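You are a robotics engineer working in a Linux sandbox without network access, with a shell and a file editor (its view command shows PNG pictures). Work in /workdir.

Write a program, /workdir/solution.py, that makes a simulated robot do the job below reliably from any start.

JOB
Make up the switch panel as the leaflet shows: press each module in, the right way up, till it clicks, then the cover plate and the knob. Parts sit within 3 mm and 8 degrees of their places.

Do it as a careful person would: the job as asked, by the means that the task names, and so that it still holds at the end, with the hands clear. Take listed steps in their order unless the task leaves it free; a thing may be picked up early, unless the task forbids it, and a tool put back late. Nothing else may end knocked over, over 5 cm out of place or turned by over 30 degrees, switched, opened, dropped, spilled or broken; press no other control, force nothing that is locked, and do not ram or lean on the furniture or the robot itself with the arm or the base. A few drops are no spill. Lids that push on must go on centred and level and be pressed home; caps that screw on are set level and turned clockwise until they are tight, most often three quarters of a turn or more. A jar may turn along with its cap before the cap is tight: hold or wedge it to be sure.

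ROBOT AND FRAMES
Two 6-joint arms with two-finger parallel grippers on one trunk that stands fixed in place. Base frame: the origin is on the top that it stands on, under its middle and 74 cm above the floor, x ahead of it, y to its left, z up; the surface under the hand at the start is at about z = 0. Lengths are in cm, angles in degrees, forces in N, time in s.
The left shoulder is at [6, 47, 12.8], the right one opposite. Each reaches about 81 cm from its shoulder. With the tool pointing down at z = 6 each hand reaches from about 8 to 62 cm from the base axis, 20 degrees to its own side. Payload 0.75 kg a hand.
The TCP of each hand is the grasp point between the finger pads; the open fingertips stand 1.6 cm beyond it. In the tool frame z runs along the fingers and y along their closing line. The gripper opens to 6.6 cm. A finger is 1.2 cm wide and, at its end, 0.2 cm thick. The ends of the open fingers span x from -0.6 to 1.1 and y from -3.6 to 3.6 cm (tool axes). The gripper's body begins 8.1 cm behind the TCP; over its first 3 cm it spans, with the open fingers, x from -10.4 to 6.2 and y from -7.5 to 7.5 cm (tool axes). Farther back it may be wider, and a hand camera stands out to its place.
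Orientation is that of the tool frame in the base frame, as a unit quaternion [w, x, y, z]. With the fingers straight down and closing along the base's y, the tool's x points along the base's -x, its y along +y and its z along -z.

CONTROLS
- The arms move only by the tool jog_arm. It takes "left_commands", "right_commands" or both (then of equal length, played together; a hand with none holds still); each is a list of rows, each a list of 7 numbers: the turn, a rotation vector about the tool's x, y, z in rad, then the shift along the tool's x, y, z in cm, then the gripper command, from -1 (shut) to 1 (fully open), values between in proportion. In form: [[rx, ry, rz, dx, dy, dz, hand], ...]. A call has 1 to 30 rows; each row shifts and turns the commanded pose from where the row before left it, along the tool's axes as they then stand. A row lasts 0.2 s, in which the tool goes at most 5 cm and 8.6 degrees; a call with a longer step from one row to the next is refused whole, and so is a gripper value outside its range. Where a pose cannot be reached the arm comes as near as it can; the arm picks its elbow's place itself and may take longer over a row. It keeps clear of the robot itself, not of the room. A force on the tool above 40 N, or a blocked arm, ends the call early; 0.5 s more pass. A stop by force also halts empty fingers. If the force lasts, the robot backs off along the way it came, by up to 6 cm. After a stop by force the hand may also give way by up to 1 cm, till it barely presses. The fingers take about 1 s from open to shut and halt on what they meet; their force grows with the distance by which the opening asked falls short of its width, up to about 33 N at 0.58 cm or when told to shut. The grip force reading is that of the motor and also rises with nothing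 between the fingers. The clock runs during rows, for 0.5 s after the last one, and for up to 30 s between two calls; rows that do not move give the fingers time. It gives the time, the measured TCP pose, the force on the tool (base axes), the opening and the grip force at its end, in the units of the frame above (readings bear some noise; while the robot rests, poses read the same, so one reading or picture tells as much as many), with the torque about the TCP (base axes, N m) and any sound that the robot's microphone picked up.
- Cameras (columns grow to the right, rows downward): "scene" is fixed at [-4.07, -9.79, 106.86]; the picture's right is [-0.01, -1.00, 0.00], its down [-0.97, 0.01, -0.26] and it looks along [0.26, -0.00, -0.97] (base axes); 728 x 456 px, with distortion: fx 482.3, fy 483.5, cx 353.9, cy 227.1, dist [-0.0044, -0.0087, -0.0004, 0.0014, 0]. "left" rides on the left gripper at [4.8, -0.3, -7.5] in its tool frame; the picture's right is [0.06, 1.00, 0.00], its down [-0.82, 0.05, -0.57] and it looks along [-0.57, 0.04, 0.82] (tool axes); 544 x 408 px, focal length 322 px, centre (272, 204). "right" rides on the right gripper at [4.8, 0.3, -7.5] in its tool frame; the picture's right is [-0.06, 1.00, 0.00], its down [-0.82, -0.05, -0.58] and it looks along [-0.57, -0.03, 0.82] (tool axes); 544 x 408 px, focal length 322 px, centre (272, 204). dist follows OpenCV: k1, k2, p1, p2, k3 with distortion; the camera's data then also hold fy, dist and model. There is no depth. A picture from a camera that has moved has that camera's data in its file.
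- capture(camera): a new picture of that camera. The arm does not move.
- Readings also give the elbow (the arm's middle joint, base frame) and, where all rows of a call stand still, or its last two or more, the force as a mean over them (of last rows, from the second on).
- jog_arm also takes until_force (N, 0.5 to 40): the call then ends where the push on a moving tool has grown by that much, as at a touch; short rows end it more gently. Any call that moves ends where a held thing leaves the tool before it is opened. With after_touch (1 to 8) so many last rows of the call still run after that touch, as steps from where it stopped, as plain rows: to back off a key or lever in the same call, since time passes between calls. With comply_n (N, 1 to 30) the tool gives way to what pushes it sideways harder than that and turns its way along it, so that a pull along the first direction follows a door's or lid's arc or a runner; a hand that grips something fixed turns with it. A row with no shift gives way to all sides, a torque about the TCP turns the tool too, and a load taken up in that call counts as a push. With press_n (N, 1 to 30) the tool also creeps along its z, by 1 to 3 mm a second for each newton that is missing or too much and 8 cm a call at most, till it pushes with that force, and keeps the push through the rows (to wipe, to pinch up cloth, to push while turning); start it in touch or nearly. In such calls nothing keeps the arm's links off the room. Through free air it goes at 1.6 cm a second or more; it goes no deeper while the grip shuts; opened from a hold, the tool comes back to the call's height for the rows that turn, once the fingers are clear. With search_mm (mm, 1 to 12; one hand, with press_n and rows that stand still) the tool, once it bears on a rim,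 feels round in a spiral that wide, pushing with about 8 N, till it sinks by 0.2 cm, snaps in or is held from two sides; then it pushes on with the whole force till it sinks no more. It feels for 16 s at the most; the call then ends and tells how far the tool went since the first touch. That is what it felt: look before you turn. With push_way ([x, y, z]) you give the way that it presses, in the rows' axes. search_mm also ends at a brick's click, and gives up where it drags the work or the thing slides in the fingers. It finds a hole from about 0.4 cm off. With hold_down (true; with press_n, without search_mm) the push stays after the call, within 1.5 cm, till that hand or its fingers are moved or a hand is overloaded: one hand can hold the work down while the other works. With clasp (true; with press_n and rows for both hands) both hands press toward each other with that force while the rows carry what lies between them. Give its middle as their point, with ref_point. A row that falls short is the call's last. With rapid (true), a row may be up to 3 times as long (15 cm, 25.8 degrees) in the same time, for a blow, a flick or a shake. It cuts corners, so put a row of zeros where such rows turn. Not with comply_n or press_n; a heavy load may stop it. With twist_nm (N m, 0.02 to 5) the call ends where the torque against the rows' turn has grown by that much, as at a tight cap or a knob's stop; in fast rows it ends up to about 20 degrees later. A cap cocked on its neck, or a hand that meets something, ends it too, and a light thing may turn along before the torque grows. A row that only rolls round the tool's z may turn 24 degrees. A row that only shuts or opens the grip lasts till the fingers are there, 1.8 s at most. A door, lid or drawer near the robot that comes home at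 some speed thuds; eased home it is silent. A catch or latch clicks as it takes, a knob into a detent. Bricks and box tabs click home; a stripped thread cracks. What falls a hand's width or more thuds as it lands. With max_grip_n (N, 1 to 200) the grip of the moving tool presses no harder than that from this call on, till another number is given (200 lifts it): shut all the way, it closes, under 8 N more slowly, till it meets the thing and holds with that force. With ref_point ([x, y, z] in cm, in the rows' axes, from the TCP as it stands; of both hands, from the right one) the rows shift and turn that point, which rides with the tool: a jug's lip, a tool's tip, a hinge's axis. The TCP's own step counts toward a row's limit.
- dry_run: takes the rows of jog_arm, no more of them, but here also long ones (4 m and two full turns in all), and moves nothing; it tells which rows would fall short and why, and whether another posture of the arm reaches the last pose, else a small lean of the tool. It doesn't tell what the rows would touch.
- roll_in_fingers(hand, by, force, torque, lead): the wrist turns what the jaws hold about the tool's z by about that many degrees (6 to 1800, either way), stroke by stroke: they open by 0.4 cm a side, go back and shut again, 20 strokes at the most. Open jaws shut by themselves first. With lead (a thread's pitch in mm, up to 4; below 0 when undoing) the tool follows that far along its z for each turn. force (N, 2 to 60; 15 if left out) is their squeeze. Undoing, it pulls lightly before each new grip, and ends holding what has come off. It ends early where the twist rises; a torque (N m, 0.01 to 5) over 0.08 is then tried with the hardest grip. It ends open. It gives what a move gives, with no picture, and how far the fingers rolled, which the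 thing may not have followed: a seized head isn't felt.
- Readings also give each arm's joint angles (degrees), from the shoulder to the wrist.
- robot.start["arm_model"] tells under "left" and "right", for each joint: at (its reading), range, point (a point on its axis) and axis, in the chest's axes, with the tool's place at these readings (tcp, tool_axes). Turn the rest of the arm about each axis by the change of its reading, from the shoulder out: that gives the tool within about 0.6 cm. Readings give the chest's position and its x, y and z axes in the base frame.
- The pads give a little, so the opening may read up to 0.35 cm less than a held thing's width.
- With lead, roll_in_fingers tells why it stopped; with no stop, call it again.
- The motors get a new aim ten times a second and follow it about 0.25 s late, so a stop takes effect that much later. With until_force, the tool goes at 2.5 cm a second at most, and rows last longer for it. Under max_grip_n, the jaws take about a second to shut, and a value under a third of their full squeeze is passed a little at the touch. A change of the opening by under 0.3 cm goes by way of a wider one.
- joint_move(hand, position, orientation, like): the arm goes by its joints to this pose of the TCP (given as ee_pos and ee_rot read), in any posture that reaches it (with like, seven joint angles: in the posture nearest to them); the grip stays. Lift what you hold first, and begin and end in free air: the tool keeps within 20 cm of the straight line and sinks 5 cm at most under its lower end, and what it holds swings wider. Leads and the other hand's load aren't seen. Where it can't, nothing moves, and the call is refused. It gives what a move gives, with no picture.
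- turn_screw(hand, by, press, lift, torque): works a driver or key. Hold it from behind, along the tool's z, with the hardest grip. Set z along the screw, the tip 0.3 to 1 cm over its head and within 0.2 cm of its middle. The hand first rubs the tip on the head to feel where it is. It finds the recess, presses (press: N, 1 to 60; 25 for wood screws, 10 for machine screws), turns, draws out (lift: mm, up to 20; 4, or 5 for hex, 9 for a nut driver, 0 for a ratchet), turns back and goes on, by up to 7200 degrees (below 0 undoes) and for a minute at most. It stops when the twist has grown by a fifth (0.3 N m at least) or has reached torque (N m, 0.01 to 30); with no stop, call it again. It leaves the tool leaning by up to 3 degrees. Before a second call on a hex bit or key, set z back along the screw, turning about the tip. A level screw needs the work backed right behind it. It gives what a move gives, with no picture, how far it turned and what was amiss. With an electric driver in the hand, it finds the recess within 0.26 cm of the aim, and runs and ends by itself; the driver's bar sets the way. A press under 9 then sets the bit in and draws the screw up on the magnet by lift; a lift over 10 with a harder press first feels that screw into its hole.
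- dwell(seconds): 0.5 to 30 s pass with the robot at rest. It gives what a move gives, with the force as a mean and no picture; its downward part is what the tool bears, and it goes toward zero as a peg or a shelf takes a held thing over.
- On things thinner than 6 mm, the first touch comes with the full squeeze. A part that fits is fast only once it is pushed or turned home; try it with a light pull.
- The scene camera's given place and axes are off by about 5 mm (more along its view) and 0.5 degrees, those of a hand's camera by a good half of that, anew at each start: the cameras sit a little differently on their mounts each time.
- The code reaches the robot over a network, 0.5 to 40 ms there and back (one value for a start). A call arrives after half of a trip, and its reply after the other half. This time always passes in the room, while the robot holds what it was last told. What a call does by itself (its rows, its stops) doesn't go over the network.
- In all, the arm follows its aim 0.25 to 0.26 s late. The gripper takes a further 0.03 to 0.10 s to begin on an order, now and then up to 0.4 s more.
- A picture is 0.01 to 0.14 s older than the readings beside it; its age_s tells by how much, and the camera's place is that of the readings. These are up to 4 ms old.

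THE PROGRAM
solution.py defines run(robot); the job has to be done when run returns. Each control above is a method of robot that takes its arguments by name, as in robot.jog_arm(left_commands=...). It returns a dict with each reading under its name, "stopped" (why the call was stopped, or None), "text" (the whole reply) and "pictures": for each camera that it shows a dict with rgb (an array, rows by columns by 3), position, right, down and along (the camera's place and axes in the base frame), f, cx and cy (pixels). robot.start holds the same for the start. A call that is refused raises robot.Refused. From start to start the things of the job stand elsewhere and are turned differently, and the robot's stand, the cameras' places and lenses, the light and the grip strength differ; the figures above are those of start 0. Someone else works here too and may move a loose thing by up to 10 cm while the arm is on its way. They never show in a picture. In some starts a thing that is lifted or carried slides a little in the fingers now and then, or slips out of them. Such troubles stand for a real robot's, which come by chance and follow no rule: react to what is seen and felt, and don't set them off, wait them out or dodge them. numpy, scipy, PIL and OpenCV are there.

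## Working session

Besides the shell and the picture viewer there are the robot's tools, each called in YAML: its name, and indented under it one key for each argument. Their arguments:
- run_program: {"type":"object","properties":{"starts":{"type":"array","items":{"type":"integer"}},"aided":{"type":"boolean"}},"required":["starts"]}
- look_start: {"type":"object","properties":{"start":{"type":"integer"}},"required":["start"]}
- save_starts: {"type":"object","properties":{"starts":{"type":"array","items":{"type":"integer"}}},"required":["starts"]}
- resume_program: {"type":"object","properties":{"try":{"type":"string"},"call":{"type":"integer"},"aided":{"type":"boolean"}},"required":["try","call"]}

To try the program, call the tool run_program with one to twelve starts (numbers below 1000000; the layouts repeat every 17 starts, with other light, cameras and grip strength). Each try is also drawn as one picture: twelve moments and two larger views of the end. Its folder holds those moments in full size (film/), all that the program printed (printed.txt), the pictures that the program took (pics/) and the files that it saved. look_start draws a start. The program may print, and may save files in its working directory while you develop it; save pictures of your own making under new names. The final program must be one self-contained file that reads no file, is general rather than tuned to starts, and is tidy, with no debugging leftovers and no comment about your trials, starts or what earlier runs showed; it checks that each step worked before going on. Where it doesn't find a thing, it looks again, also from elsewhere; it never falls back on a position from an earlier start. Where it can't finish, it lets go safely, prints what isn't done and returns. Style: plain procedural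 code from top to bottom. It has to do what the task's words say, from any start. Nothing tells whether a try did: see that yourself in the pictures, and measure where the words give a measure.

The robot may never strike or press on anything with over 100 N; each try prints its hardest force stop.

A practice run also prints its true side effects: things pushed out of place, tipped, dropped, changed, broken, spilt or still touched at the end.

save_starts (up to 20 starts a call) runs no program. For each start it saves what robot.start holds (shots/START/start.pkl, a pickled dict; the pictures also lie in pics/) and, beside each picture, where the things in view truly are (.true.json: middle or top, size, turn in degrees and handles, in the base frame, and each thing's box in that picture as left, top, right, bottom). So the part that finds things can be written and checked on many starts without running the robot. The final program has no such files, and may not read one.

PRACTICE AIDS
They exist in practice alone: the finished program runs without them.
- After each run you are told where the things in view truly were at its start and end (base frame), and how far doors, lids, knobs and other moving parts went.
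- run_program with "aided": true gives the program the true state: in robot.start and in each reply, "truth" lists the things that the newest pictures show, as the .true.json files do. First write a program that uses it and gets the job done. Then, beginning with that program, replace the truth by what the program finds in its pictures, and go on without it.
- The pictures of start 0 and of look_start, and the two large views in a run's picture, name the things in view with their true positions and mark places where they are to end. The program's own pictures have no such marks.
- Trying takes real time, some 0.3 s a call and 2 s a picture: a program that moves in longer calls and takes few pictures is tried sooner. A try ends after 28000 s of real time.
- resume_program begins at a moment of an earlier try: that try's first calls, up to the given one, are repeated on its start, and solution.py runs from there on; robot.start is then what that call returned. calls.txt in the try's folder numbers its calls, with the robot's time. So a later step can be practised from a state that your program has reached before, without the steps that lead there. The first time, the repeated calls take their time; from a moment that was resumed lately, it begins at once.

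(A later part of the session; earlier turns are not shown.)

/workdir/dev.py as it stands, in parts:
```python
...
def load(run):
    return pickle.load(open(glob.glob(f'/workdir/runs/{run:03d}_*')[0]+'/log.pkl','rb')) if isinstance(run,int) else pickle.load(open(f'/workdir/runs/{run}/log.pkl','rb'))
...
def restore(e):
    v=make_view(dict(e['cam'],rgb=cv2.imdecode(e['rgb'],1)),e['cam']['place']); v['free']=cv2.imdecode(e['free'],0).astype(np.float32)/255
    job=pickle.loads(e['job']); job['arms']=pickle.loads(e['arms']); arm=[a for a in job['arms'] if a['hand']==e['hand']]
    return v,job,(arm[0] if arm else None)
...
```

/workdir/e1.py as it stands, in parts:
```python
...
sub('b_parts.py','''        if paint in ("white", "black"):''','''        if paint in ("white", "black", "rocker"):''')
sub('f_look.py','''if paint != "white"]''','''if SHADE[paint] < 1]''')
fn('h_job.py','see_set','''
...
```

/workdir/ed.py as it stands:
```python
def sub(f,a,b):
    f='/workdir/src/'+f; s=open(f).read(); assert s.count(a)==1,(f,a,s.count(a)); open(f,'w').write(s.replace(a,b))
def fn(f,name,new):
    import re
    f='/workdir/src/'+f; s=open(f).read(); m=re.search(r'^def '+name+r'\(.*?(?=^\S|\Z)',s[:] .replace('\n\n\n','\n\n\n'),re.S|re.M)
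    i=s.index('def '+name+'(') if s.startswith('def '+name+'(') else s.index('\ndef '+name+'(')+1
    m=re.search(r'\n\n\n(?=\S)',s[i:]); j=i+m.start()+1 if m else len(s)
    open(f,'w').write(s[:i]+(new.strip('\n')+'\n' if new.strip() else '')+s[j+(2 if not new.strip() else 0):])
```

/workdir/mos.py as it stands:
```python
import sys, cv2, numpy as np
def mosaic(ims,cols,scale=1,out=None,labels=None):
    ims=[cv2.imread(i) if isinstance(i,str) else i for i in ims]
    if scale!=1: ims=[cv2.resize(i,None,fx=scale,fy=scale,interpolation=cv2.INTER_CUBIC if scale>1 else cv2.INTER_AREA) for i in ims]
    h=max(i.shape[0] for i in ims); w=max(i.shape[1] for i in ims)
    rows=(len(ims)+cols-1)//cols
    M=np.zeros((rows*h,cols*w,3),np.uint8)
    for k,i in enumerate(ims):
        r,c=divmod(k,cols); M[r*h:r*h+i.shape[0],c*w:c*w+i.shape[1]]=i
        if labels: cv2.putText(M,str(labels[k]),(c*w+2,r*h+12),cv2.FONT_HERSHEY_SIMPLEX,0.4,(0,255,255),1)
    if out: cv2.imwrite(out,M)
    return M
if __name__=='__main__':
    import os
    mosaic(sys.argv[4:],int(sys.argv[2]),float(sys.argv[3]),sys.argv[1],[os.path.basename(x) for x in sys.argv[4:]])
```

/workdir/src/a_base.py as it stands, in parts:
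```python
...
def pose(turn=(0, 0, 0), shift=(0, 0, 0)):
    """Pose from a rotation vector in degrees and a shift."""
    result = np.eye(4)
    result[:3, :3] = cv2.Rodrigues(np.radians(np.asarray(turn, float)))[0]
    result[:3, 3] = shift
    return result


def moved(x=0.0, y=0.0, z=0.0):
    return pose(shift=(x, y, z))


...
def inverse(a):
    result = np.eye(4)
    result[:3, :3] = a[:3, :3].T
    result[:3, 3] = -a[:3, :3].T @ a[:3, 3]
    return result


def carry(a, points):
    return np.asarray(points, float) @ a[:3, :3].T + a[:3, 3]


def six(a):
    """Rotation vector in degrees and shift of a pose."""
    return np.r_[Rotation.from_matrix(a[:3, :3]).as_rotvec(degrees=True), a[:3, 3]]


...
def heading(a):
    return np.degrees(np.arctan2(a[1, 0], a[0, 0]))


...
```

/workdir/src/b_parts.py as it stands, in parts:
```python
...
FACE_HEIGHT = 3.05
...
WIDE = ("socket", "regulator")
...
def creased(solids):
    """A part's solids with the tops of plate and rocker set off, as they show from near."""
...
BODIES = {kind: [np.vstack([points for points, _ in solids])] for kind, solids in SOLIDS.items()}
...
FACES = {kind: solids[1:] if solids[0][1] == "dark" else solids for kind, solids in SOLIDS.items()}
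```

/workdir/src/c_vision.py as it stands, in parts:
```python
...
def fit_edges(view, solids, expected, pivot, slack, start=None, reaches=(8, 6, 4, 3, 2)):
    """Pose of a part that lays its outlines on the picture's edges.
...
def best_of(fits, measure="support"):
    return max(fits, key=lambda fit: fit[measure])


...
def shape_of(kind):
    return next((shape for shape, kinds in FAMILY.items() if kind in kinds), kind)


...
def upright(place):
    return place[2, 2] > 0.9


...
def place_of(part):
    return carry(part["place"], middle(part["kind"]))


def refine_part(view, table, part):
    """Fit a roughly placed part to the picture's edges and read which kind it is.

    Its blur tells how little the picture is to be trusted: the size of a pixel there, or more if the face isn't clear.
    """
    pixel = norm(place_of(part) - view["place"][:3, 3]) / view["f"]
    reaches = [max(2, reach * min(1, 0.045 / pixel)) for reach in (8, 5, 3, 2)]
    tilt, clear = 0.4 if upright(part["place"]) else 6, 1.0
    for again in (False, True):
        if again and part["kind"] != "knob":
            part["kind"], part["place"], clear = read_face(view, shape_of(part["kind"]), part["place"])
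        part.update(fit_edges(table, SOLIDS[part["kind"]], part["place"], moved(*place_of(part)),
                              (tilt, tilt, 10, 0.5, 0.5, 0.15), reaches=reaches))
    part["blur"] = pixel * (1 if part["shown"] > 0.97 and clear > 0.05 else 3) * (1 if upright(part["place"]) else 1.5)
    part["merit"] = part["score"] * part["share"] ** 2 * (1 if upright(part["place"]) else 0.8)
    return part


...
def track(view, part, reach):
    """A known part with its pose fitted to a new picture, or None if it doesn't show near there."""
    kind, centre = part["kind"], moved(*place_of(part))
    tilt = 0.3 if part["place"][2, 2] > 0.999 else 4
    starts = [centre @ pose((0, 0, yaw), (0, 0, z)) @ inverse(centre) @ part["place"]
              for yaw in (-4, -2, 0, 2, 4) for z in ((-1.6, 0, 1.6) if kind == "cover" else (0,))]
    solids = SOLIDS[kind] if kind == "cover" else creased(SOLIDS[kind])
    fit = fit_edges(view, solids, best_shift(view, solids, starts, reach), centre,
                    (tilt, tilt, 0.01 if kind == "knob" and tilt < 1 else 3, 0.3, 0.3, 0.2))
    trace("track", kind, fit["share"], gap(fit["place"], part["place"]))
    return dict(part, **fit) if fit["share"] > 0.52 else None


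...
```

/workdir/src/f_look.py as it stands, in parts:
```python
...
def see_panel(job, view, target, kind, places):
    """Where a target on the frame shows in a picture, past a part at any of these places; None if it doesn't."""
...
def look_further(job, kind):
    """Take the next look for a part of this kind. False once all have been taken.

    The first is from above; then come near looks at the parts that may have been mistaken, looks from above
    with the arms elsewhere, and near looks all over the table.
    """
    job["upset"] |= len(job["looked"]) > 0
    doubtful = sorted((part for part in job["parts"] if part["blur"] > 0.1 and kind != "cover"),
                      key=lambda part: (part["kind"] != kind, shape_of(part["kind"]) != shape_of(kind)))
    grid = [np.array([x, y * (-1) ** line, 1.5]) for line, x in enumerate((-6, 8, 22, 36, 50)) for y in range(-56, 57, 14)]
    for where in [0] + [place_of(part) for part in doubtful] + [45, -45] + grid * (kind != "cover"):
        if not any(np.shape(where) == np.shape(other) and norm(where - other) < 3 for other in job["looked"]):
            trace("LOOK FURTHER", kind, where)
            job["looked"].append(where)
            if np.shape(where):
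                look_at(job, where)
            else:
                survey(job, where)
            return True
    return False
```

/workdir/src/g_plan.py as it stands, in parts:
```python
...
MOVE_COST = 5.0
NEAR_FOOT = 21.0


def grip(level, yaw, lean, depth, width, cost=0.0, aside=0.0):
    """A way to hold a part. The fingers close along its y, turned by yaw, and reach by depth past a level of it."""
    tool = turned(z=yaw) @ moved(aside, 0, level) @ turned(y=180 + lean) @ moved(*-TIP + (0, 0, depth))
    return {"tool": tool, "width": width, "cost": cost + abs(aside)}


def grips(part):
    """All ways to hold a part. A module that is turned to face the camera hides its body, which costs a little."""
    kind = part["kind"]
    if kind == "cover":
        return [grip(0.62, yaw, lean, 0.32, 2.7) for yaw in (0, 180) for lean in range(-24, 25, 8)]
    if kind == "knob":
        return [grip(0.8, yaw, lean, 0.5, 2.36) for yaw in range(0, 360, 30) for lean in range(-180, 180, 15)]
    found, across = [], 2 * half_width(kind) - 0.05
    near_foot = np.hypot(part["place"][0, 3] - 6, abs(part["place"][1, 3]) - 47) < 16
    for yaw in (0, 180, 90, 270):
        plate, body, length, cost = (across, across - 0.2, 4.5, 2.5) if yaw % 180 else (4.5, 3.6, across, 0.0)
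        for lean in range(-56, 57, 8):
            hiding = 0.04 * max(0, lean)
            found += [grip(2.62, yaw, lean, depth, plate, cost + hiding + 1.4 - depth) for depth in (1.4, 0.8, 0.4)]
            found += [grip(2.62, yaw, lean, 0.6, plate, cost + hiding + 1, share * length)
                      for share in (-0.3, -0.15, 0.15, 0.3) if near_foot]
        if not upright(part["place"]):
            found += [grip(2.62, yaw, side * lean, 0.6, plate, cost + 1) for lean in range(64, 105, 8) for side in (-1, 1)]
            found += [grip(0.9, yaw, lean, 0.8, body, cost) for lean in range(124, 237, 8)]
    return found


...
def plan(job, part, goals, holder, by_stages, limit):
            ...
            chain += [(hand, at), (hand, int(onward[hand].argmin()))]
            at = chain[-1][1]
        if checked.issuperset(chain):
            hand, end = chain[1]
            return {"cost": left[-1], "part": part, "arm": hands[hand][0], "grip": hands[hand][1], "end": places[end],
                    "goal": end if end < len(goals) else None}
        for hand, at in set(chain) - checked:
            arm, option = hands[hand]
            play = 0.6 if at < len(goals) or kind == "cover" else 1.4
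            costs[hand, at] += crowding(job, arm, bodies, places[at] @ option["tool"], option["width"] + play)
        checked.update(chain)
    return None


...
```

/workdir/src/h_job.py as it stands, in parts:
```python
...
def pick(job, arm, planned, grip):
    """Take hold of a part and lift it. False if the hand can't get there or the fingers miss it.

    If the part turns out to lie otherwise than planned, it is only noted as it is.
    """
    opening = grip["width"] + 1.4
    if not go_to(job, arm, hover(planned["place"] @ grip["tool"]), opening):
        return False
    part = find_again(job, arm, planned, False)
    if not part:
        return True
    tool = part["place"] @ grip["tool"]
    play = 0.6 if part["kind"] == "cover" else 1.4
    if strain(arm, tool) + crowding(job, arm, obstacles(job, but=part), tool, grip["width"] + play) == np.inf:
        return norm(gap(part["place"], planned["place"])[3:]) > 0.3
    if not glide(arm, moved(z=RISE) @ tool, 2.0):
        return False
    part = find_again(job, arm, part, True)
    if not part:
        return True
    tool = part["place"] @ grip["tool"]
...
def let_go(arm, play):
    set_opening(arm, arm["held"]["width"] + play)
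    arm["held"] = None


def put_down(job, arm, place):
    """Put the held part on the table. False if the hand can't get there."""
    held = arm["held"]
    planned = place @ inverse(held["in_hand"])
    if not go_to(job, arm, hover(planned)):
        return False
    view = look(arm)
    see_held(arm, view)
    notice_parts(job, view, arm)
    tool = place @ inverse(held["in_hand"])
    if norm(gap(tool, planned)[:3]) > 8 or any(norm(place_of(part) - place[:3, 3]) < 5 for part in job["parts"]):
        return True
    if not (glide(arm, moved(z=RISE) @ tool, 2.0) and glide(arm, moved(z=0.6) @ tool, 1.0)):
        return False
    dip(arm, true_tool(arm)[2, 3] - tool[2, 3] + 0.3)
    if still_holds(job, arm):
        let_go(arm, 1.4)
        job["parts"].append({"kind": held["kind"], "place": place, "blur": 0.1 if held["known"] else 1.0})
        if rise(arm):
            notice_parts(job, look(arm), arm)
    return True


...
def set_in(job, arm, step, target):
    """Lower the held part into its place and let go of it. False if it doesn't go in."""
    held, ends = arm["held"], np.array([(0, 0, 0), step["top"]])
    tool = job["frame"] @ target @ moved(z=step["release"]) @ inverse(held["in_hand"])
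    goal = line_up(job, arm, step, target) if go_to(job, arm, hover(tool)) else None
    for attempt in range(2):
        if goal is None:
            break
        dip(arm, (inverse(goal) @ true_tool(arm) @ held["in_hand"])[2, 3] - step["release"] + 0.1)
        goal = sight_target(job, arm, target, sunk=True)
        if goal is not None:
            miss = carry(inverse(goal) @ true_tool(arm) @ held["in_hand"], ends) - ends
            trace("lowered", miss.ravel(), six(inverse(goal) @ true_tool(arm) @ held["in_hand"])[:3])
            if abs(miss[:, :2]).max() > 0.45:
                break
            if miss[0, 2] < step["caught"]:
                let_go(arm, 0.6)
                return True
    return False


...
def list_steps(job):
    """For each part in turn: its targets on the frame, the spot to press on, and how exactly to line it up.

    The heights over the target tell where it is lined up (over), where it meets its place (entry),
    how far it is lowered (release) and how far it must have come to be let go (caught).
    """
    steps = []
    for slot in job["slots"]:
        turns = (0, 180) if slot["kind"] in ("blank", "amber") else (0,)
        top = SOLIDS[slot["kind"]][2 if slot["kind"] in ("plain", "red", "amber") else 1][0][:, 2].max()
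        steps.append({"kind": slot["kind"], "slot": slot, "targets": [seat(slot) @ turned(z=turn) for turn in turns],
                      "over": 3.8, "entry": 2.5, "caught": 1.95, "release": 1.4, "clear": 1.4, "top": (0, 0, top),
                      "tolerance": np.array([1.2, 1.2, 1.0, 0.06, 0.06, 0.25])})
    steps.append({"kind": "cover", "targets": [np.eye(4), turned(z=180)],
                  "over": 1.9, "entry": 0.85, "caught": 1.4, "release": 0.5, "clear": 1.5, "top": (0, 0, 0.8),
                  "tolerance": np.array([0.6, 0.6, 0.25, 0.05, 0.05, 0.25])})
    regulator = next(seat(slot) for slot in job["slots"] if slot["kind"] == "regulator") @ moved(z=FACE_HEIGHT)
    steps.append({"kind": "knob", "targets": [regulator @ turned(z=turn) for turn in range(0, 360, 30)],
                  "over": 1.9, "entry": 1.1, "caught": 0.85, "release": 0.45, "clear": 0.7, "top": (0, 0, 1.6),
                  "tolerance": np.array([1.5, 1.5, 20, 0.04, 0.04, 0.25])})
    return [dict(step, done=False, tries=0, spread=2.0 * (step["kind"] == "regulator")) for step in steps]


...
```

View /workdir/v/a.png

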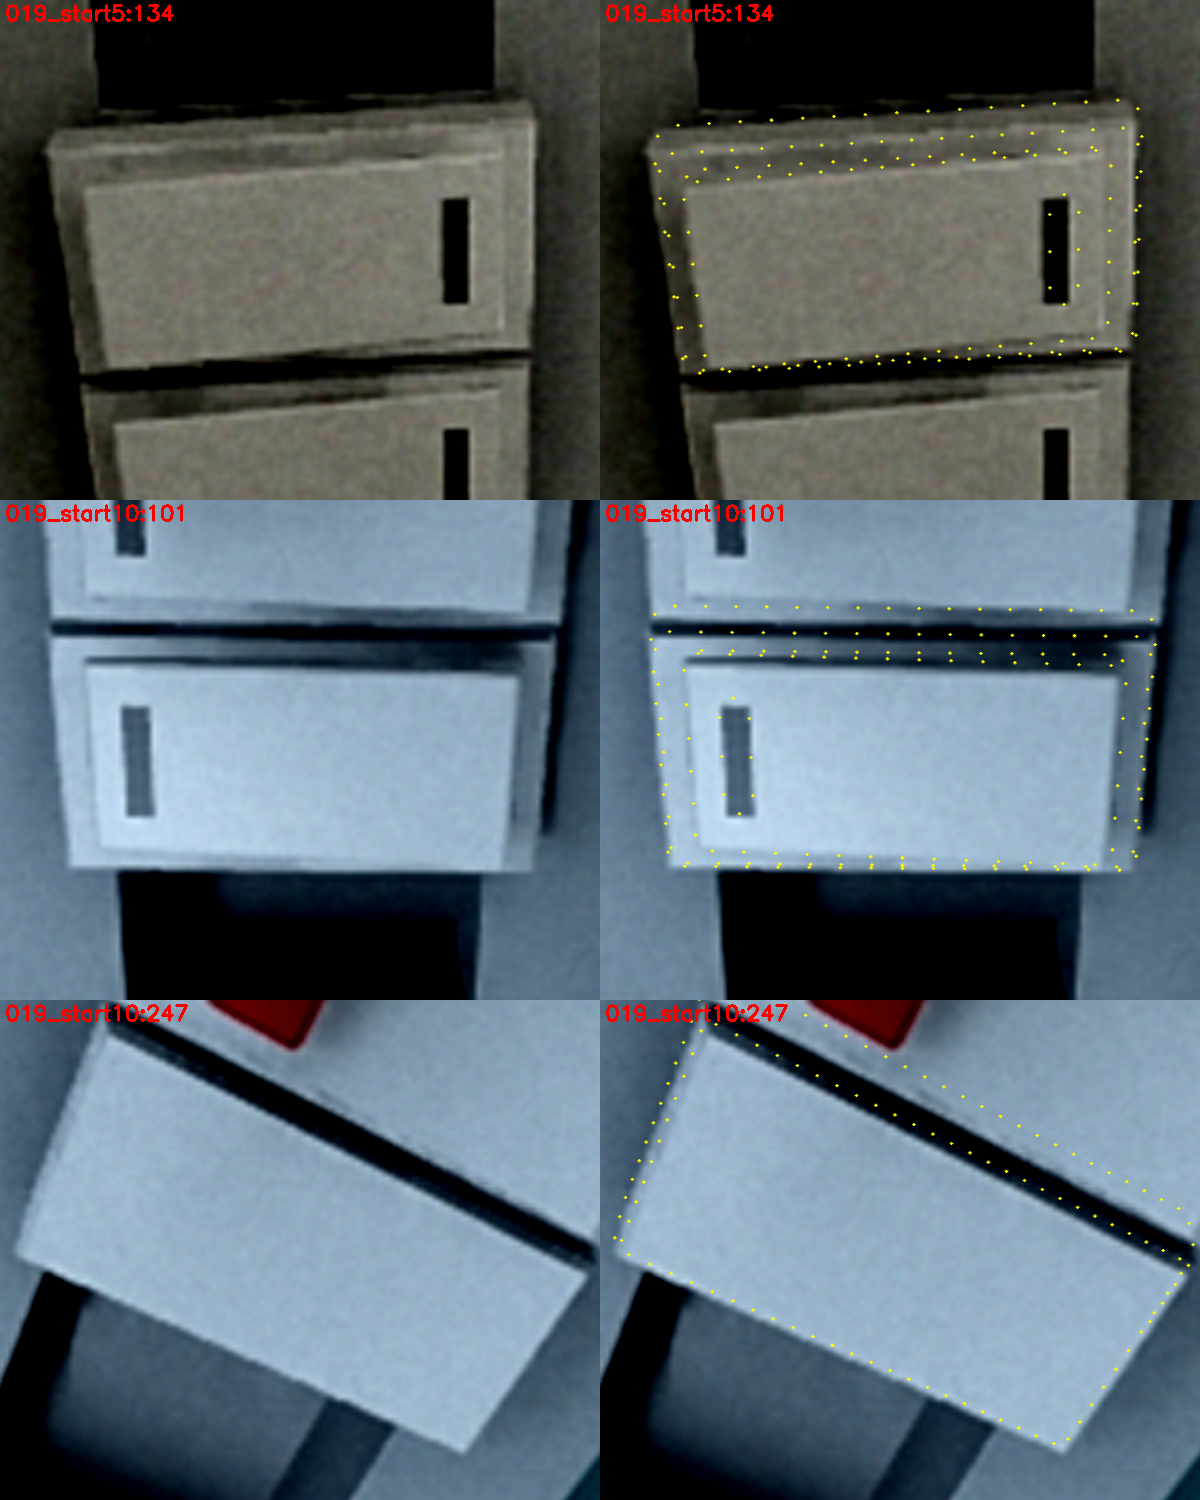

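```bash
cd /workdir && cat > t52.py <<'EOF'
exec(open("dev.py").read())
S=pickle.load(open('set.pkl','rb')); SEAT={'plain':4.73,'red':4.8,'blank':4.5,'regulator':5.07,'charger':4.5,'amber':4.7,'socket':4.5,'knob':6.87,'cover':5.57}
def trace(*a): pass
for s in S[int(sys.argv[1])::2]:
    v,job,arm=restore(s['e']); step=list_steps(job)[s['index']]; t=s['truth']; kind=step['kind']
    if kind in ('cover','knob'): continue
    target=min(step['targets'],key=lambda x:abs((heading(job['frame']@x)-t['yaw']+180)%360-180))
    goal=job['frame']@target
    seen = see_panel(job, v, target, kind, [goal, goal @ moved(z=step["entry"])]); goal=goal if seen is None else seen
    solids=creased(FACES[kind])[1:]
    home=fit_edges(v,solids,goal,goal@moved(z=3),(0.5,0.5,0.7,0.06,0.06,0.08),reaches=(5,4,3,2))
    up=best_of([fit_edges(v,solids,goal@pose((tilt,0,0),(0,0,z)),goal@moved(z=z),(2,2,2,0.1,0.1,0.2)) for z in (0.6,1.1,1.6,2.2) for tilt in (0,7,-7)])
    tp=best_of([fit_edges(v,solids,goal@pose((0,tilt,0),(0,0,z)),goal@moved(z=z),(3,3,3,0.15,0.1,0.3)) for z in (1.6,2) for tilt in (-36,-26,-16,16,26,36)])
    zt=t['centre'][2]-SEAT[kind]
    f=lambda x:'%.2f %4.1f z%.2f t%3.0f'%(x['share'],x['support'],six(inverse(goal)@x['place'])[5],six(inverse(goal)@x['place'])[1])
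    print('%.2f %2d'%(zt,t['tilt']),s['run'][9:],s['e']['n'],kind[:4],'|',f(home),'|',f(up),'|',f(tp))
EOF
(OMP_NUM_THREADS=1 python3 t52.py 0 > o0.txt & OMP_NUM_THREADS=1 python3 t52.py 1 > o1.txt; wait); cat o0.txt o1.txt | sort -n | column -t -o' '
```

```text
bash: column: command not found
```

```bash
cd /workdir && cat o0.txt o1.txt | sort -n | awk 'NR%2==0 || $1>0.15'
```

```text
-0.03  0 10 171 plai | 0.60  9.4 z-0.03 t -0 | 0.73 14.7 z0.90 t  2 | 0.64  9.8 z1.78 t 15
-0.03  0 5 134 plai | 0.67 11.5 z-0.01 t -0 | 0.74 14.8 z0.94 t  3 | 0.63  9.4 z1.79 t 15
-0.03  0 5 236 plai | 0.62  9.9 z-0.04 t -0 | 0.77 15.8 z0.95 t  3 | 0.62  9.2 z1.77 t 15
-0.03  0 8 131 plai | 0.83 17.0 z-0.01 t  0 | 0.84 17.6 z0.19 t  1 | 0.52  6.7 z1.61 t-17
0.00  0 10 215 red | 0.66 12.3 z-0.03 t -0 | 0.59  9.3 z0.42 t  1 | 0.56  7.4 z1.81 t 14
0.00  0 10 412 sock | 1.00 26.4 z-0.04 t  1 | 1.00 26.4 z0.04 t  2 | 0.56  8.7 z0.22 t -5
0.00  0 10 489 sock | 0.95 23.5 z-0.04 t  0 | 1.00 25.4 z0.06 t  1 | 0.55  8.0 z0.91 t -9
0.00  0 5 299 blan | 0.93  9.1 z0.06 t -0 | 0.92  9.1 z0.22 t  0 | 0.82  7.7 z1.02 t 10
0.00  0 5 460 sock | 0.99 25.2 z0.03 t -0 | 0.98 24.6 z0.11 t -1 | 0.47  5.0 z1.06 t 13
0.00  0 6 226 red | 0.64 11.2 z-0.01 t -0 | 0.72 14.6 z0.97 t  3 | 0.57  7.9 z1.82 t 15
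0.00  0 6 415 red | 0.79 17.0 z-0.04 t -0 | 0.72 14.6 z0.38 t  1 | 0.58  8.1 z1.84 t 15
0.00  0 6 601 sock | 1.00 25.6 z0.05 t -0 | 0.98 25.0 z0.15 t -0 | 0.72 14.7 z0.25 t  5
0.00  1 10 310 char | 0.86 15.0 z-0.00 t  0 | 0.94 17.3 z0.25 t  2 | 0.45  3.3 z0.96 t-14
0.00  1 5 398 ambe | 0.97 15.3 z0.11 t  0 | 0.97 15.5 z0.27 t  1 | 0.57  5.8 z1.01 t 10
0.00  2 10 384 red | 0.75 15.7 z-0.00 t  0 | 0.78 16.6 z0.11 t  1 | 0.45  3.7 z1.74 t-16
0.03  0 5 330 regu | 0.94 19.8 z0.06 t  0 | 0.94 19.8 z0.14 t  2 | 0.48  4.5 z1.27 t-14
0.03  0 8 641 regu | 0.86 17.2 z0.13 t -0 | 0.85 16.9 z0.26 t  2 | 0.51  5.4 z0.41 t  9
0.07  1 5 81 plai | 0.61  9.7 z0.01 t  0 | 0.73 14.0 z0.34 t -0 | 0.60  8.3 z1.23 t-11
0.07  1 6 95 plai | 0.63 10.4 z0.01 t -0 | 0.74 14.5 z0.97 t  1 | 0.64  9.9 z1.91 t 14
0.07  2 10 72 plai | 0.60  9.4 z0.04 t  0 | 0.72 14.1 z0.72 t -1 | 0.55  6.7 z1.77 t-15
0.10  1 6 384 ambe | 0.86 13.0 z0.07 t  0 | 0.80 11.8 z0.55 t  1 | 0.41  1.5 z2.24 t-28
0.10  1 8 676 char | 0.91 16.5 z0.04 t -0 | 0.98 18.5 z0.29 t  1 | 0.45  3.2 z0.98 t-15
0.10  2 10 247 blan | 0.86  8.2 z0.02 t  1 | 1.00 10.3 z0.23 t  3 | 0.95 10.1 z0.43 t-10
0.10  3 6 272 blan | 1.00 10.4 z0.22 t  0 | 1.00 10.4 z0.33 t  1 | 0.81  7.5 z1.04 t 10
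0.13  0 5 320 regu | 0.95 20.0 z0.12 t  0 | 0.94 19.8 z0.29 t  2 | 0.46  3.7 z1.41 t-14
0.13  0 8 633 regu | 0.87 17.7 z0.22 t  0 | 0.83 16.5 z0.40 t  2 | 0.52  5.8 z0.53 t  9
0.17  3 5 195 plai | 0.59  8.7 z0.02 t -0 | 0.73 13.8 z1.01 t  3 | 0.62  9.2 z1.88 t 14
0.20  0 10 404 sock | 1.00 26.2 z0.06 t  0 | 1.00 26.1 z0.14 t  1 | 0.56  8.9 z0.43 t -7
0.20  0 10 481 sock | 0.89 21.3 z0.05 t  0 | 0.99 25.3 z0.14 t  1 | 0.49  5.6 z1.02 t -8
0.20  0 5 452 sock | 0.94 23.2 z0.08 t -0 | 0.98 24.5 z0.19 t -0 | 0.47  5.0 z0.92 t 13
0.20  0 5 648 sock | 0.86 20.2 z0.04 t  0 | 1.00 25.5 z0.13 t  1 | 0.40  2.0 z1.35 t-15
0.20  0 6 439 sock | 0.94 23.3 z0.11 t -0 | 0.97 24.5 z0.22 t -0 | 0.61 10.6 z0.61 t 10
0.20  0 6 593 sock | 1.00 25.6 z0.14 t -0 | 0.98 25.0 z0.24 t -0 | 0.75 16.1 z0.36 t  5
0.27  6 5 70 plai | 0.62  9.8 z0.02 t -0 | 0.79 16.0 z0.44 t -0 | 0.57  7.3 z1.36 t-11
1.30 74 8 905 red | 0.24 -4.3 z0.00 t -0 | 0.41  2.5 z1.18 t -2 | 0.68  7.3 z1.72 t 40
1.50  1 5 288 blan | 0.51  2.6 z0.13 t -0 | 0.91  9.1 z2.51 t  6 | 0.84  6.3 z2.26 t-28
1.50  1 6 262 blan | 0.51  2.5 z0.11 t -0 | 0.93  9.5 z2.58 t  5 | 0.85  6.5 z2.28 t-28
1.50  1 8 584 blan | 0.52  2.7 z0.12 t -0 | 0.86  8.3 z2.45 t  6 | 0.84  6.2 z2.27 t-28
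1.50  4 5 353 char | 0.32 -0.8 z-0.10 t -0 | 1.00 17.8 z1.57 t  2 | 0.58  3.7 z1.53 t 42
1.50  8 6 541 red | 0.48  4.7 z0.04 t -0 | 0.70 12.1 z1.69 t -0 | 0.37  0.6 z1.46 t-35
1.50  8 8 433 red | 0.34 -0.2 z-0.02 t  0 | 0.63 11.0 z1.71 t  1 | 0.38  0.7 z1.52 t-38
1.57  1 10 160 plai | 0.32 -1.3 z0.01 t  0 | 0.69 12.9 z1.83 t  0 | 0.47  3.1 z2.06 t-29
1.57  1 10 59 plai | 0.36  0.6 z0.01 t -0 | 0.69 12.8 z1.66 t  1 | 0.46  4.1 z1.90 t-38
1.57  1 5 223 plai | 0.35 -0.1 z-0.01 t  0 | 0.65 11.1 z2.23 t  1 | 0.50  3.7 z2.16 t-29
1.57  2 6 85 plai | 0.35  0.1 z0.02 t  0 | 0.61  9.2 z1.69 t  1 | 0.41  1.6 z2.08 t-34
1.57  3 5 185 plai | 0.42  2.4 z0.03 t  0 | 0.61  9.1 z1.65 t  0 | 0.48  3.7 z2.00 t-23
1.57  4 8 119 plai | 0.25 -3.5 z-0.02 t -0 | 0.70 12.5 z1.58 t -2 | 0.54  7.7 z1.81 t-15
1.57  5 6 57 plai | 0.32 -0.9 z-0.02 t  0 | 0.70 12.9 z1.68 t -0 | 0.42  2.4 z2.42 t 17
1.57  7 10 91 plai | 0.39  1.5 z-0.03 t -0 | 0.78 15.8 z1.69 t  1 | 0.44  3.3 z1.56 t-38
1.57  7 8 88 plai | 0.29 -2.1 z-0.02 t -0 | 0.70 12.5 z1.36 t -1 | 0.57  5.1 z1.44 t 37
1.57  8 5 56 plai | 0.22 -4.7 z-0.02 t -0 | 0.79 15.5 z1.76 t  0 | 0.54  6.9 z2.15 t-39
1.57  8 8 58 plai | 0.29 -2.0 z-0.06 t -0 | 0.86 18.9 z1.61 t -2 | 0.46  4.1 z2.37 t-16
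1.57  9 5 122 plai | 0.25 -3.5 z0.00 t  0 | 0.66 10.8 z1.75 t -0 | 0.52  4.4 z2.15 t-30
1.57  9 6 134 plai | 0.23 -4.4 z-0.01 t  0 | 0.67 12.2 z2.11 t  3 | 0.49  3.6 z2.22 t-29
1.60  1 10 204 red | 0.44  3.5 z0.01 t  0 | 0.63 11.4 z1.86 t  2 | 0.45  3.0 z1.99 t-22
1.60  1 5 760 red | 0.38  1.2 z-0.01 t  0 | 0.68 12.3 z1.78 t  0 | 0.50  5.9 z1.69 t 38
1.60  1 6 405 red | 0.43  3.3 z-0.00 t  0 | 0.66 12.5 z1.76 t  2 | 0.46  2.8 z2.12 t-31
1.60  1 8 666 char | 0.36  0.4 z0.04 t  0 | 0.99 18.7 z1.74 t  0 | 0.49  2.6 z1.68 t 36
1.60  2 5 258 red | 0.37  0.8 z-0.01 t  0 | 0.63 10.8 z1.88 t  1 | 0.43  3.2 z1.36 t 37
1.60  2 5 421 red | 0.37  0.6 z-0.01 t  0 | 0.71 13.5 z1.71 t  0 | 0.44  2.3 z1.89 t-33
1.60  2 6 215 red | 0.42  2.6 z0.00 t  0 | 0.63 10.6 z1.84 t  1 | 0.44  2.3 z2.18 t-32
1.60  2 6 375 ambe | 0.62  6.8 z-0.07 t -0 | 0.77 10.9 z1.88 t -1 | 0.50  2.9 z1.59 t-35
1.60  3 10 236 blan | 0.41  0.9 z-0.10 t -0 | 1.00 10.5 z1.68 t  0 | 0.69  4.0 z1.74 t 34
1.60  3 5 386 ambe | 0.48  3.1 z0.06 t -0 | 0.97 15.5 z1.81 t  2 | 0.60  4.7 z2.18 t-23
1.60  3 6 329 char | 0.34 -0.3 z-0.04 t -0 | 0.94 17.4 z1.69 t  0 | 0.50  2.7 z1.46 t 38
1.60  5 10 332 ambe | 0.31 -1.1 z0.04 t -0 | 0.90 14.2 z1.72 t  2 | 0.59  4.5 z2.42 t-24
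1.60  5 10 437 red | 0.36  0.5 z0.02 t  0 | 0.69 13.2 z1.68 t -1 | 0.39  1.6 z2.34 t 16
1.60  7 10 299 char | 0.27 -2.3 z-0.03 t  0 | 1.00 18.8 z1.63 t  1 | 0.44  2.8 z1.61 t-14
1.60  9 10 372 red | 0.30 -1.8 z-0.03 t -0 | 0.70 13.7 z1.60 t  0 | 0.37  0.9 z1.83 t-36
1.60  9 8 698 ambe | 0.36  0.2 z0.04 t -0 | 0.92 14.4 z1.75 t  2 | 0.49  3.3 z1.64 t-14
1.60 24 8 883 red | 0.43  3.2 z-0.02 t  0 | 0.46  4.1 z0.54 t -0 | 0.70 10.7 z1.54 t 16
1.67  0 10 129 plai | 0.31 -1.4 z-0.01 t  0 | 0.63 10.6 z1.87 t  3 | 0.48  3.2 z2.05 t-33
1.67  1 6 185 plai | 0.36  0.2 z-0.01 t  0 | 0.63 10.7 z1.84 t  3 | 0.52  4.4 z2.16 t-29
```

```bash
cd /workdir && sed -i 's|solids=creased(FACES\[kind\])\[1:\]|solids=[(FACES[kind][0][0][-4:]*(1.03,1.015,1),FACES[kind][0][1])]+FACES[kind][1:]|' t52.py && (OMP_NUM_THREADS=1 python3 t52.py 0 > o0.txt & OMP_NUM_THREADS=1 python3 t52.py 1 > o1.txt; wait); cat o0.txt o1.txt | sort -n | grep -E "plai|red|blan" | cut -c1-72 | paste - - 
```

```text
-0.03  0 10 140 plai | 0.98 11.6 z0.05 t  0 | 0.93 10.8 z0.20 t  0 | 0.7	-0.03  0 10 171 plai | 0.99 12.0 z0.04 t  0 | 0.84  9.5 z0.31 t  2 | 0.7
-0.03  0 10 185 plai | 0.96 11.5 z0.04 t  0 | 0.82  9.0 z0.27 t  2 | 0.7	-0.03  0 5 134 plai | 0.95 11.1 z0.04 t  0 | 0.81  8.7 z0.30 t  3 | 0.75
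-0.03  0 5 148 plai | 0.98 11.7 z0.03 t  0 | 0.82  8.7 z0.27 t  2 | 0.84	-0.03  0 5 236 plai | 0.93 10.8 z0.03 t -0 | 0.89 10.2 z0.37 t  4 | 0.68
-0.03  0 6 67 plai | 0.98 11.6 z0.06 t  0 | 0.84  9.4 z0.45 t  4 | 0.84 	-0.03  0 8 131 plai | 0.85  9.7 z-0.05 t  0 | 0.58  4.3 z0.24 t  3 | 0.5
-0.03  0 8 68 plai | 0.93 11.2 z0.00 t  0 | 0.78  8.1 z0.16 t  3 | 0.86 	0.00  0 10 215 red | 0.97 13.1 z0.05 t  0 | 0.81  9.8 z0.33 t  2 | 0.80 
0.00  0 10 446 red | 0.99 13.7 z0.04 t -0 | 0.98 13.5 z0.15 t  0 | 0.87 	0.00  0 5 269 red | 0.92 12.1 z0.04 t  0 | 0.92 12.0 z0.23 t  0 | 0.81  
0.00  0 5 299 blan | 0.86  8.2 z0.03 t -0 | 0.95  9.9 z0.83 t  5 | 0.82 	0.00  0 5 432 red | 0.97 13.2 z0.02 t  0 | 0.90 11.7 z0.15 t  1 | 0.80  
0.00  0 6 226 red | 0.93 12.4 z0.04 t  0 | 0.91 12.0 z0.21 t  0 | 0.80  	0.00  0 6 415 red | 0.96 12.9 z0.04 t -0 | 0.86 11.1 z0.26 t -2 | 0.85 1
0.00  0 8 444 red | 0.95 12.8 z0.06 t  0 | 0.92 12.2 z0.21 t  1 | 0.83 1	0.00  1 6 553 red | 0.94 12.4 z-0.05 t -0 | 0.95 12.6 z0.31 t -0 | 0.42 
0.00  2 10 384 red | 0.95 12.9 z-0.03 t  0 | 0.93 12.6 z0.04 t  2 | 0.78	0.07  1 10 101 plai | 1.00 12.2 z-0.01 t  0 | 1.00 12.2 z0.12 t  2 | 0.6
0.07  1 5 81 plai | 0.90 10.3 z0.01 t  0 | 0.88  9.9 z0.20 t  0 | 0.82  	0.07  1 6 195 plai | 0.98 11.6 z0.07 t  0 | 0.82  8.9 z0.66 t  4 | 0.70 
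0.07  1 6 95 plai | 0.99 11.8 z0.07 t  0 | 0.81  8.7 z1.07 t -1 | 0.69  	0.07  1 8 99 plai | 0.98 11.9 z-0.02 t  0 | 0.98 12.0 z0.05 t  2 | 0.78 
0.07  2 10 72 plai | 0.93 10.7 z0.06 t -0 | 0.93 10.8 z0.19 t  0 | 0.60 	0.07  2 6 149 plai | 0.99 11.8 z0.05 t -0 | 0.81  8.7 z0.99 t -0 | 0.64 
0.10  1 8 594 blan | 1.00 10.5 z0.12 t  0 | 0.93  9.6 z0.86 t  4 | 0.93 	0.10  2 10 247 blan | 0.68  5.3 z0.10 t  1 | 1.00 10.5 z0.11 t  4 | 0.97
0.10  3 5 769 red | 0.88 11.0 z0.05 t  0 | 0.90 11.5 z0.22 t -0 | 0.84 1	0.10  3 6 272 blan | 1.00 10.4 z0.14 t  0 | 0.95  9.9 z0.91 t  4 | 0.81 
0.17  3 5 195 plai | 0.98 11.7 z0.07 t  0 | 0.86  9.6 z0.96 t -1 | 0.83 	0.27  6 5 70 plai | 0.82  8.7 z0.01 t -0 | 0.78  8.0 z0.41 t -0 | 0.70  
1.30 74 8 905 red | 0.49  3.1 z0.18 t -0 | 0.58  5.1 z1.05 t -2 | 0.71  	1.50  1 5 288 blan | 0.51  2.6 z0.14 t -0 | 0.91  9.2 z2.38 t  5 | 0.84 
1.50  1 6 262 blan | 0.52  2.6 z0.12 t -0 | 0.93  9.5 z2.45 t  4 | 0.85 	1.50  1 8 584 blan | 0.51  2.5 z0.13 t -0 | 0.88  8.8 z2.29 t  5 | 0.86 
1.50  8 6 541 red | 0.64  5.9 z0.05 t -0 | 0.93 12.3 z1.78 t -0 | 0.43  	1.50  8 8 433 red | 0.34 -0.3 z0.05 t -0 | 0.97 13.1 z1.71 t  1 | 0.51  
1.57  1 10 160 plai | 0.43  1.4 z0.09 t -0 | 0.95 11.5 z1.81 t  1 | 0.78	1.57  1 10 59 plai | 0.37  0.3 z0.02 t  0 | 0.90 10.4 z1.53 t  1 | 0.60 
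1.57  1 5 223 plai | 0.41  1.1 z0.10 t -0 | 0.87  9.8 z1.74 t  0 | 0.69 	1.57  2 6 85 plai | 0.45  1.9 z0.08 t -0 | 0.87  9.7 z1.74 t  0 | 0.66  
1.57  3 5 185 plai | 0.32 -0.5 z0.11 t -0 | 0.80  8.5 z1.75 t  3 | 0.75 	1.57  4 8 119 plai | 0.43  1.5 z0.07 t  0 | 0.72  7.1 z1.13 t  2 | 0.80 
1.57  5 6 57 plai | 0.44  1.6 z0.04 t -0 | 0.77  7.9 z1.63 t  3 | 0.53  	1.57  7 10 91 plai | 0.51  3.1 z-0.08 t -0 | 0.89 10.2 z1.47 t  1 | 0.57
1.57  7 8 88 plai | 0.40  0.9 z0.07 t  0 | 0.81  8.6 z1.52 t -0 | 0.72  	1.57  8 5 56 plai | 0.41  1.1 z0.02 t  0 | 0.64  5.3 z0.92 t -1 | 0.75  
1.57  8 8 58 plai | 0.37  0.4 z-0.01 t  0 | 0.96 11.8 z1.53 t -1 | 0.51 	1.57  9 5 122 plai | 0.31 -0.8 z0.06 t -0 | 0.63  5.3 z1.74 t  3 | 0.83 
1.57  9 6 134 plai | 0.39  0.7 z0.03 t -0 | 0.77  7.9 z1.73 t  3 | 0.76 	1.60  1 10 204 red | 0.36  0.2 z0.04 t  0 | 0.74  8.3 z1.73 t  2 | 0.59 
1.60  1 5 760 red | 0.42  1.5 z0.11 t -0 | 0.70  7.5 z1.64 t  3 | 0.60  	1.60  1 6 405 red | 0.46  2.3 z0.09 t -0 | 0.72  7.9 z1.59 t  3 | 0.65  
1.60  2 5 258 red | 0.48  2.8 z0.11 t -0 | 0.81  9.9 z1.71 t  1 | 0.63  	1.60  2 5 421 red | 0.51  3.3 z0.09 t -0 | 0.96 13.0 z1.63 t  1 | 0.58  
1.60  2 6 215 red | 0.47  2.5 z0.11 t -0 | 0.84 10.5 z1.69 t  0 | 0.66  	1.60  3 10 236 blan | 0.41  1.0 z-0.08 t -0 | 1.00 10.6 z1.61 t  2 | 0.6
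1.60  5 10 437 red | 0.48  2.8 z0.12 t  0 | 0.85 10.8 z1.68 t  0 | 0.48 	1.60  9 10 372 red | 0.36  0.3 z0.00 t  0 | 0.81  9.9 z2.34 t -3 | 0.47 
1.60 24 8 883 red | 0.35 -0.0 z0.03 t -0 | 0.62  5.7 z2.41 t  2 | 0.95 1	1.67  0 10 129 plai | 0.40  1.0 z0.05 t -0 | 0.84  9.3 z1.79 t  1 | 0.74
1.67  1 6 185 plai | 0.40  0.9 z0.09 t -0 | 0.78  8.1 z1.72 t  3 | 0.75 	
```

```bash
cd /workdir && cat > e2.py <<'EOF'
from ed import *
fn('h_job.py','see_set','''
def see_set(job, view, step, target):
    """The target and the pose of the part that has been set in there, as a picture shows them.

    The pose is None if the part doesn't show there, or has tipped over. Of a module that is home only the face shows.
    """
    kind, goal = step["kind"], job["frame"] @ target
    seen = see_panel(job, view, target, kind, [goal, goal @ moved(z=step["entry"])])
    goal = goal if seen is None else seen
    if "slot" in step:
        (plate, paint), *marks = FACES[kind]
        fit = fit_edges(view, [(plate[-4:] * (1.03, 1.015, 1), paint), *marks], goal, goal @ moved(z=FACE_HEIGHT),
                        (0.5, 0.5, 0.7, 0.06, 0.06, 0.08), reaches=(5, 4, 3, 2))
        trace("home", fit["share"], six(inverse(goal) @ fit["place"]))
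        if fit["share"] > 0.78:
            return goal, fit["place"]
    tilts = {"cover": ((0, 0, 0), (0, 3, 0), (0, -3, 0)), "knob": ((0, 0, 0),)}.get(kind, ((0, 0, 0), (7, 0, 0), (-7, 0, 0)))
    slack = (2, 2, 0.01 if kind == "knob" else 2, *2 * [0.4 if kind == "cover" else 0.1], 0.5)
    fit = best_of([fit_edges(view, FACES[kind], goal @ pose(tilt, (0, 0, z)), goal, slack)
                   for z in np.linspace(0, step["entry"], 5) for tilt in tilts], "share")
    trace("lies", fit["share"], six(inverse(goal) @ fit["place"]))
    return goal, fit["place"] if fit["share"] > (0.68 if "slot" in step else 0.55) else None
''')
EOF
python3 e2.py; cat t42.py; python3 t42.py 019_start5 019_start6 019_start8 019_start10 | cut -c1-170
```

```text
from dev import *
import re
NAME={'plain':'plain','red-l':'red','blank':'blank','fan r':'regulator','black':'charger','amber':'amber','socke':'socket','grey ':'knob','white':'cover'}
SEAT={'plain':4.7,'red':4.8,'blank':4.5,'regulator':5.05,'charger':4.5,'amber':4.7,'socket':4.5,'knob':6.85,'cover':5.55}
for run in sys.argv[1:]:
    L=load(run); V=views(L); T=open(f'runs/{run}/trace.txt').read().split('\n'); print(run); ns=sorted(V)
    for i,l in enumerate(T):
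        w=l.split()
        if len(w)>2 and w[2]=='lowered':
            n=int(w[0]); e=V[n]; arms=pickle.loads(e['arms']); arm=[a for a in arms if a['hand']==e['hand']][0]; held=arm['held']; k=held['kind']
            nums=[float(x) for x in re.findall(r'-?\d+\.?\d*',l.split('lowered')[1])]
            c=carry(true_tool(arm)@held['in_hand'],middle(k))
            def tr(e):
                ts=[t for t in e['truth'] if NAME.get(t['name'][:5])==k and t['centre'][2]>4]
                return min(ts,key=lambda t:norm(np.array(t['centre'])-c)) if ts else None
            t=tr(e); t2=tr(V[ns[ns.index(n)+1]]); t0=tr(V[ns[ns.index(n)-1]])
            if t and t2: print(f" {n:4d} {e['hand'][0]} {k:9s} est {nums[2]:.2f} true {t['centre'][2]-SEAT[k]:.2f} err {nums[2]-t['centre'][2]+SEAT[k]:+.2f} xy {nums[0]:+.2f} {nums[1]:+.2f} tilt {t['tilt']} | before {t0['centre'][2]-SEAT[k]:.1f} after {t2['centre'][2]-SEAT[k]:.2f} tilt {t2['tilt']}")
019_start5
   52 r plain     est 1.43 true 1.70 err -0.27 xy +0.10 -0.07 tilt 1 | before 4.1 after 1.60 tilt 8
  118 r plain     est 1.46 true 1.70 err -0.24 xy -0.07 -0.03 tilt 0 | before 0.1 after 1.60 tilt 9
  181 r plain     est 1.60 true 1.80 err -0.20 xy -0.05 -0.06 tilt 1 | before 4.1 after 1.60 tilt 3
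  219 r plain     est 1.43 true 1.60 err -0.17 xy -0.08 -0.04 tilt 1 | before 0.2 after 1.60 tilt 1
  254 r red       est 1.59 true 1.80 err -0.21 xy -0.04 -0.11 tilt 1 | before 4.0 after 1.60 tilt 2
  284 r blank     est 1.43 true 1.50 err -0.07 xy +0.05 +0.08 tilt 1 | before 3.8 after 1.50 tilt 1
  316 r regulator est 1.46 true 1.45 err +0.01 xy +0.04 -0.07 tilt 1 | before 3.9 after 0.15 tilt 0
  349 l charger   est 1.50 true 1.50 err +0.00 xy +0.02 -0.01 tilt 1 | before 3.9 after 1.50 tilt 4
  382 r amber     est 1.52 true 1.60 err -0.08 xy -0.03 +0.03 tilt 1 | before 4.1 after 1.60 tilt 3
  417 r red       est 1.51 true 1.80 err -0.29 xy -0.03 -0.13 tilt 1 | before 4.1 after 1.60 tilt 2
  448 r socket    est 1.50 true 1.60 err -0.10 xy +0.04 -0.07 tilt 1 | before 3.9 after 0.20 tilt 0
  644 r socket    est 1.43 true 1.50 err -0.07 xy +0.06 -0.04 tilt 1 | before 3.8 after 0.20 tilt 0
  725 r red       est 2.54 true 2.80 err -0.26 xy -0.35 +0.08 tilt 17 | before 4.0 after 2.80 tilt 19
  727 r red       est 2.93 true 2.80 err +0.13 xy -1.15 +0.14 tilt 19 | before 2.8 after 0.00 tilt 0
  756 r red       est 1.41 true 1.60 err -0.19 xy -0.05 -0.08 tilt 1 | before 4.0 after 1.60 tilt 1
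  788 r cover     est 0.49 true 0.65 err -0.16 xy +0.01 +0.00 tilt 1 | before 2.2 after 0.15 tilt 0
019_start6
   53 r plain     est 1.72 true 1.90 err -0.18 xy -0.05 -0.05 tilt 1 | before 4.2 after 1.60 tilt 5
   81 r plain     est 1.54 true 1.70 err -0.16 xy -0.03 -0.05 tilt 1 | before 4.2 after 1.60 tilt 2
  130 r plain     est 1.43 true 1.70 err -0.27 xy -0.06 -0.05 tilt 1 | before 4.0 after 1.60 tilt 9
  181 r plain     est 1.47 true 1.70 err -0.23 xy -0.03 -0.07 tilt 1 | before 3.9 after 1.70 tilt 1
  211 r red       est 1.47 true 1.70 err -0.23 xy -0.07 -0.12 tilt 1 | before 3.9 after 1.60 tilt 2
  258 r blank     est 1.42 true 1.50 err -0.08 xy +0.06 +0.07 tilt 1 | before 3.8 after 1.50 tilt 1
  290 r regulator est 1.24 true 1.45 err -0.21 xy +0.06 -0.11 tilt 2 | before 3.9 after 0.15 tilt 0
  325 l charger   est 1.93 true 2.00 err -0.07 xy -0.05 -0.06 tilt 1 | before 3.8 after 1.60 tilt 3
  371 r amber     est 1.51 true 1.50 err +0.01 xy +0.02 -0.05 tilt 1 | before 3.9 after 1.60 tilt 2
  401 r red       est 1.69 true 1.90 err -0.21 xy +0.00 -0.11 tilt 1 | before 4.2 after 1.60 tilt 1
  435 r socket    est 1.30 true 1.40 err -0.10 xy +0.04 -0.06 tilt 1 | before 3.8 after 0.20 tilt 0
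  537 r red       est 1.36 true 1.60 err -0.24 xy -0.05 -0.10 tilt 1 | before 3.8 after 1.50 tilt 8
  589 r socket    est 1.38 true 1.50 err -0.12 xy +0.02 -0.08 tilt 1 | before 3.6 after 0.20 tilt 0
  735 r cover     est 0.58 true 0.75 err -0.17 xy +0.03 +0.04 tilt 0 | before 2.0 after 0.15 tilt 0
019_start8
   54 l plain     est 1.76 true 2.00 err -0.24 xy +0.04 -0.11 tilt 0 | before 4.2 after 1.60 tilt 8
   84 l plain     est 1.68 true 1.80 err -0.12 xy +0.03 -0.02 tilt 0 | before 3.9 after 1.60 tilt 7
  115 l plain     est 1.73 true 2.00 err -0.27 xy +0.04 -0.10 tilt 0 | before 3.9 after 1.60 tilt 4
  429 r red       est 1.54 true 1.60 err -0.06 xy +0.04 -0.07 tilt 1 | before 3.9 after 1.50 tilt 8
  580 r blank     est 1.42 true 1.50 err -0.08 xy +0.10 +0.03 tilt 1 | before 3.8 after 1.50 tilt 1
  629 r regulator est 1.43 true 1.45 err -0.02 xy +0.02 -0.07 tilt 1 | before 3.9 after 0.15 tilt 0
  662 l charger   est 1.63 true 1.70 err -0.07 xy -0.02 -0.01 tilt 0 | before 3.9 after 1.60 tilt 1
  694 r amber     est 1.58 true 1.70 err -0.12 xy -0.01 +0.05 tilt 0 | before 3.7 after 1.60 tilt 9
  879 l red       est 1.77 true 2.00 err -0.23 xy +0.05 -0.01 tilt 0 | before 4.1 after 1.60 tilt 24
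 1045 r red       est 3.50 true 3.70 err -0.20 xy -0.40 +0.11 tilt 22 | before 4.2 after 1.30 tilt 67
 1083 l red       est 3.87 true 4.20 err -0.33 xy +0.50 +0.10 tilt 1 | before 4.2 after 1.30 tilt 66
 1105 l red       est 3.67 true 3.90 err -0.23 xy -0.41 +0.03 tilt 35 | before 4.2 after 1.30 tilt 71
 1197 r red       est 3.47 true 3.60 err -0.13 xy -0.68 +0.07 tilt 22 | before 4.1 after 1.40 tilt 83
 1252 r red       est 3.17 true 3.50 err -0.33 xy -1.43 +0.08 tilt 1 | before 4.2 after 1.40 tilt 57
 1635 r socket    est 4.30 true 4.40 err -0.10 xy -0.39 +0.13 tilt 3 | before 4.3 after 4.30 tilt 2Traceback (most recent call last):
  File "/workdir/t42.py", line 16, in <module>
    t=tr(e); t2=tr(V[ns[ns.index(n)+1]]); t0=tr(V[ns[ns.index(n)-1]])
                     ~~^^^^^^^^^^^^^^^
IndexError: list index out of range
```

```bash
cd /workdir && cat > e3.py <<'EOF'
from ed import *
sub('c_vision.py','''def refine_part(view, table, part):''','''def propped(view, part):
    """The part, drawn toward the camera if it would else be sunk into the table."""
    sunk = max(0, -0.2 - carry(part["place"], np.vstack(BODIES[part["kind"]]))[:, 2].min())
    ray = view["place"][:3, 3] - place_of(part)
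    return dict(part, place=moved(*ray * sunk / ray[2]) @ part["place"])


def refine_part(view, table, part):''')
sub('c_vision.py','''(1 if upright(part["place"]) else 0.8)
    return part''','''(1 if upright(part["place"]) else 0.8)
    return propped(view, part)''')
sub('c_vision.py','''return dict(part, **fit) if fit["share"] > 0.52 else None''','''return propped(view, dict(part, **fit)) if fit["share"] > 0.52 else None''')
sub('g_plan.py','''NEAR_FOOT = 21.0
''','''NEAR_FOOT = 21.0
PLAY = 1.1
''')
sub('g_plan.py','''cost + hiding + 1.4 - depth) for depth in (1.4, 0.8, 0.4)]''','''cost + hiding + risk) for depth, risk in ((1.4, 0), (0.8, 1), (0.4, 4))]''')
sub('g_plan.py','''cost + hiding + 1, share * length)''','''cost + hiding + 2, share * length)''')
sub('g_plan.py','''kind == "cover" else 1.4''','''kind == "cover" else PLAY''')
sub('h_job.py','''opening = grip["width"] + 1.4''','''opening = grip["width"] + PLAY''')
sub('h_job.py','''part["kind"] == "cover" else 1.4''','''part["kind"] == "cover" else PLAY''')
sub('h_job.py','''let_go(arm, 1.4)''','''let_go(arm, PLAY)''')
sub('h_job.py','''    for attempt in range(2):
        if goal is None:''','''    for leeway in (0, 0, 0.2):
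        if goal is None:''')
sub('h_job.py','''miss[0, 2] < step["caught"]:''','''miss[0, 2] < step["caught"] + leeway:''')
sub('h_job.py','''"over": 3.8, "entry": 2.5, "caught": 1.95, "release": 1.4, "clear": 1.4, "top": (0, 0, top),''','''"over": 3.8, "entry": 2.5, "caught": 1.65, "release": 1.4 if slot["kind"] in WIDE else 1.2,
                      "clear": 1.4, "top": (0, 0, top),''')
sub('f_look.py','''    doubtful = sorted((part for part in job["parts"] if part["blur"] > 0.1 and kind != "cover"),
                      key=lambda part: (part["kind"] != kind, shape_of(part["kind"]) != shape_of(kind)))''','''    alike = [part for part in job["parts"] if shape_of(part["kind"]) == shape_of(kind) and part["blur"] > 0.04]
    doubtful = sorted(alike, key=lambda part: -part["blur"]) + [part for part in job["parts"] if part["blur"] > 0.1]''')
sub('f_look.py','''[place_of(part) for part in doubtful] + [45, -45]''','''[place_of(part) for part in doubtful if kind != "cover"] + [45, -45]''')
EOF
python3 e3.py && bash build.sh
```

```text
1862 solution.py
```

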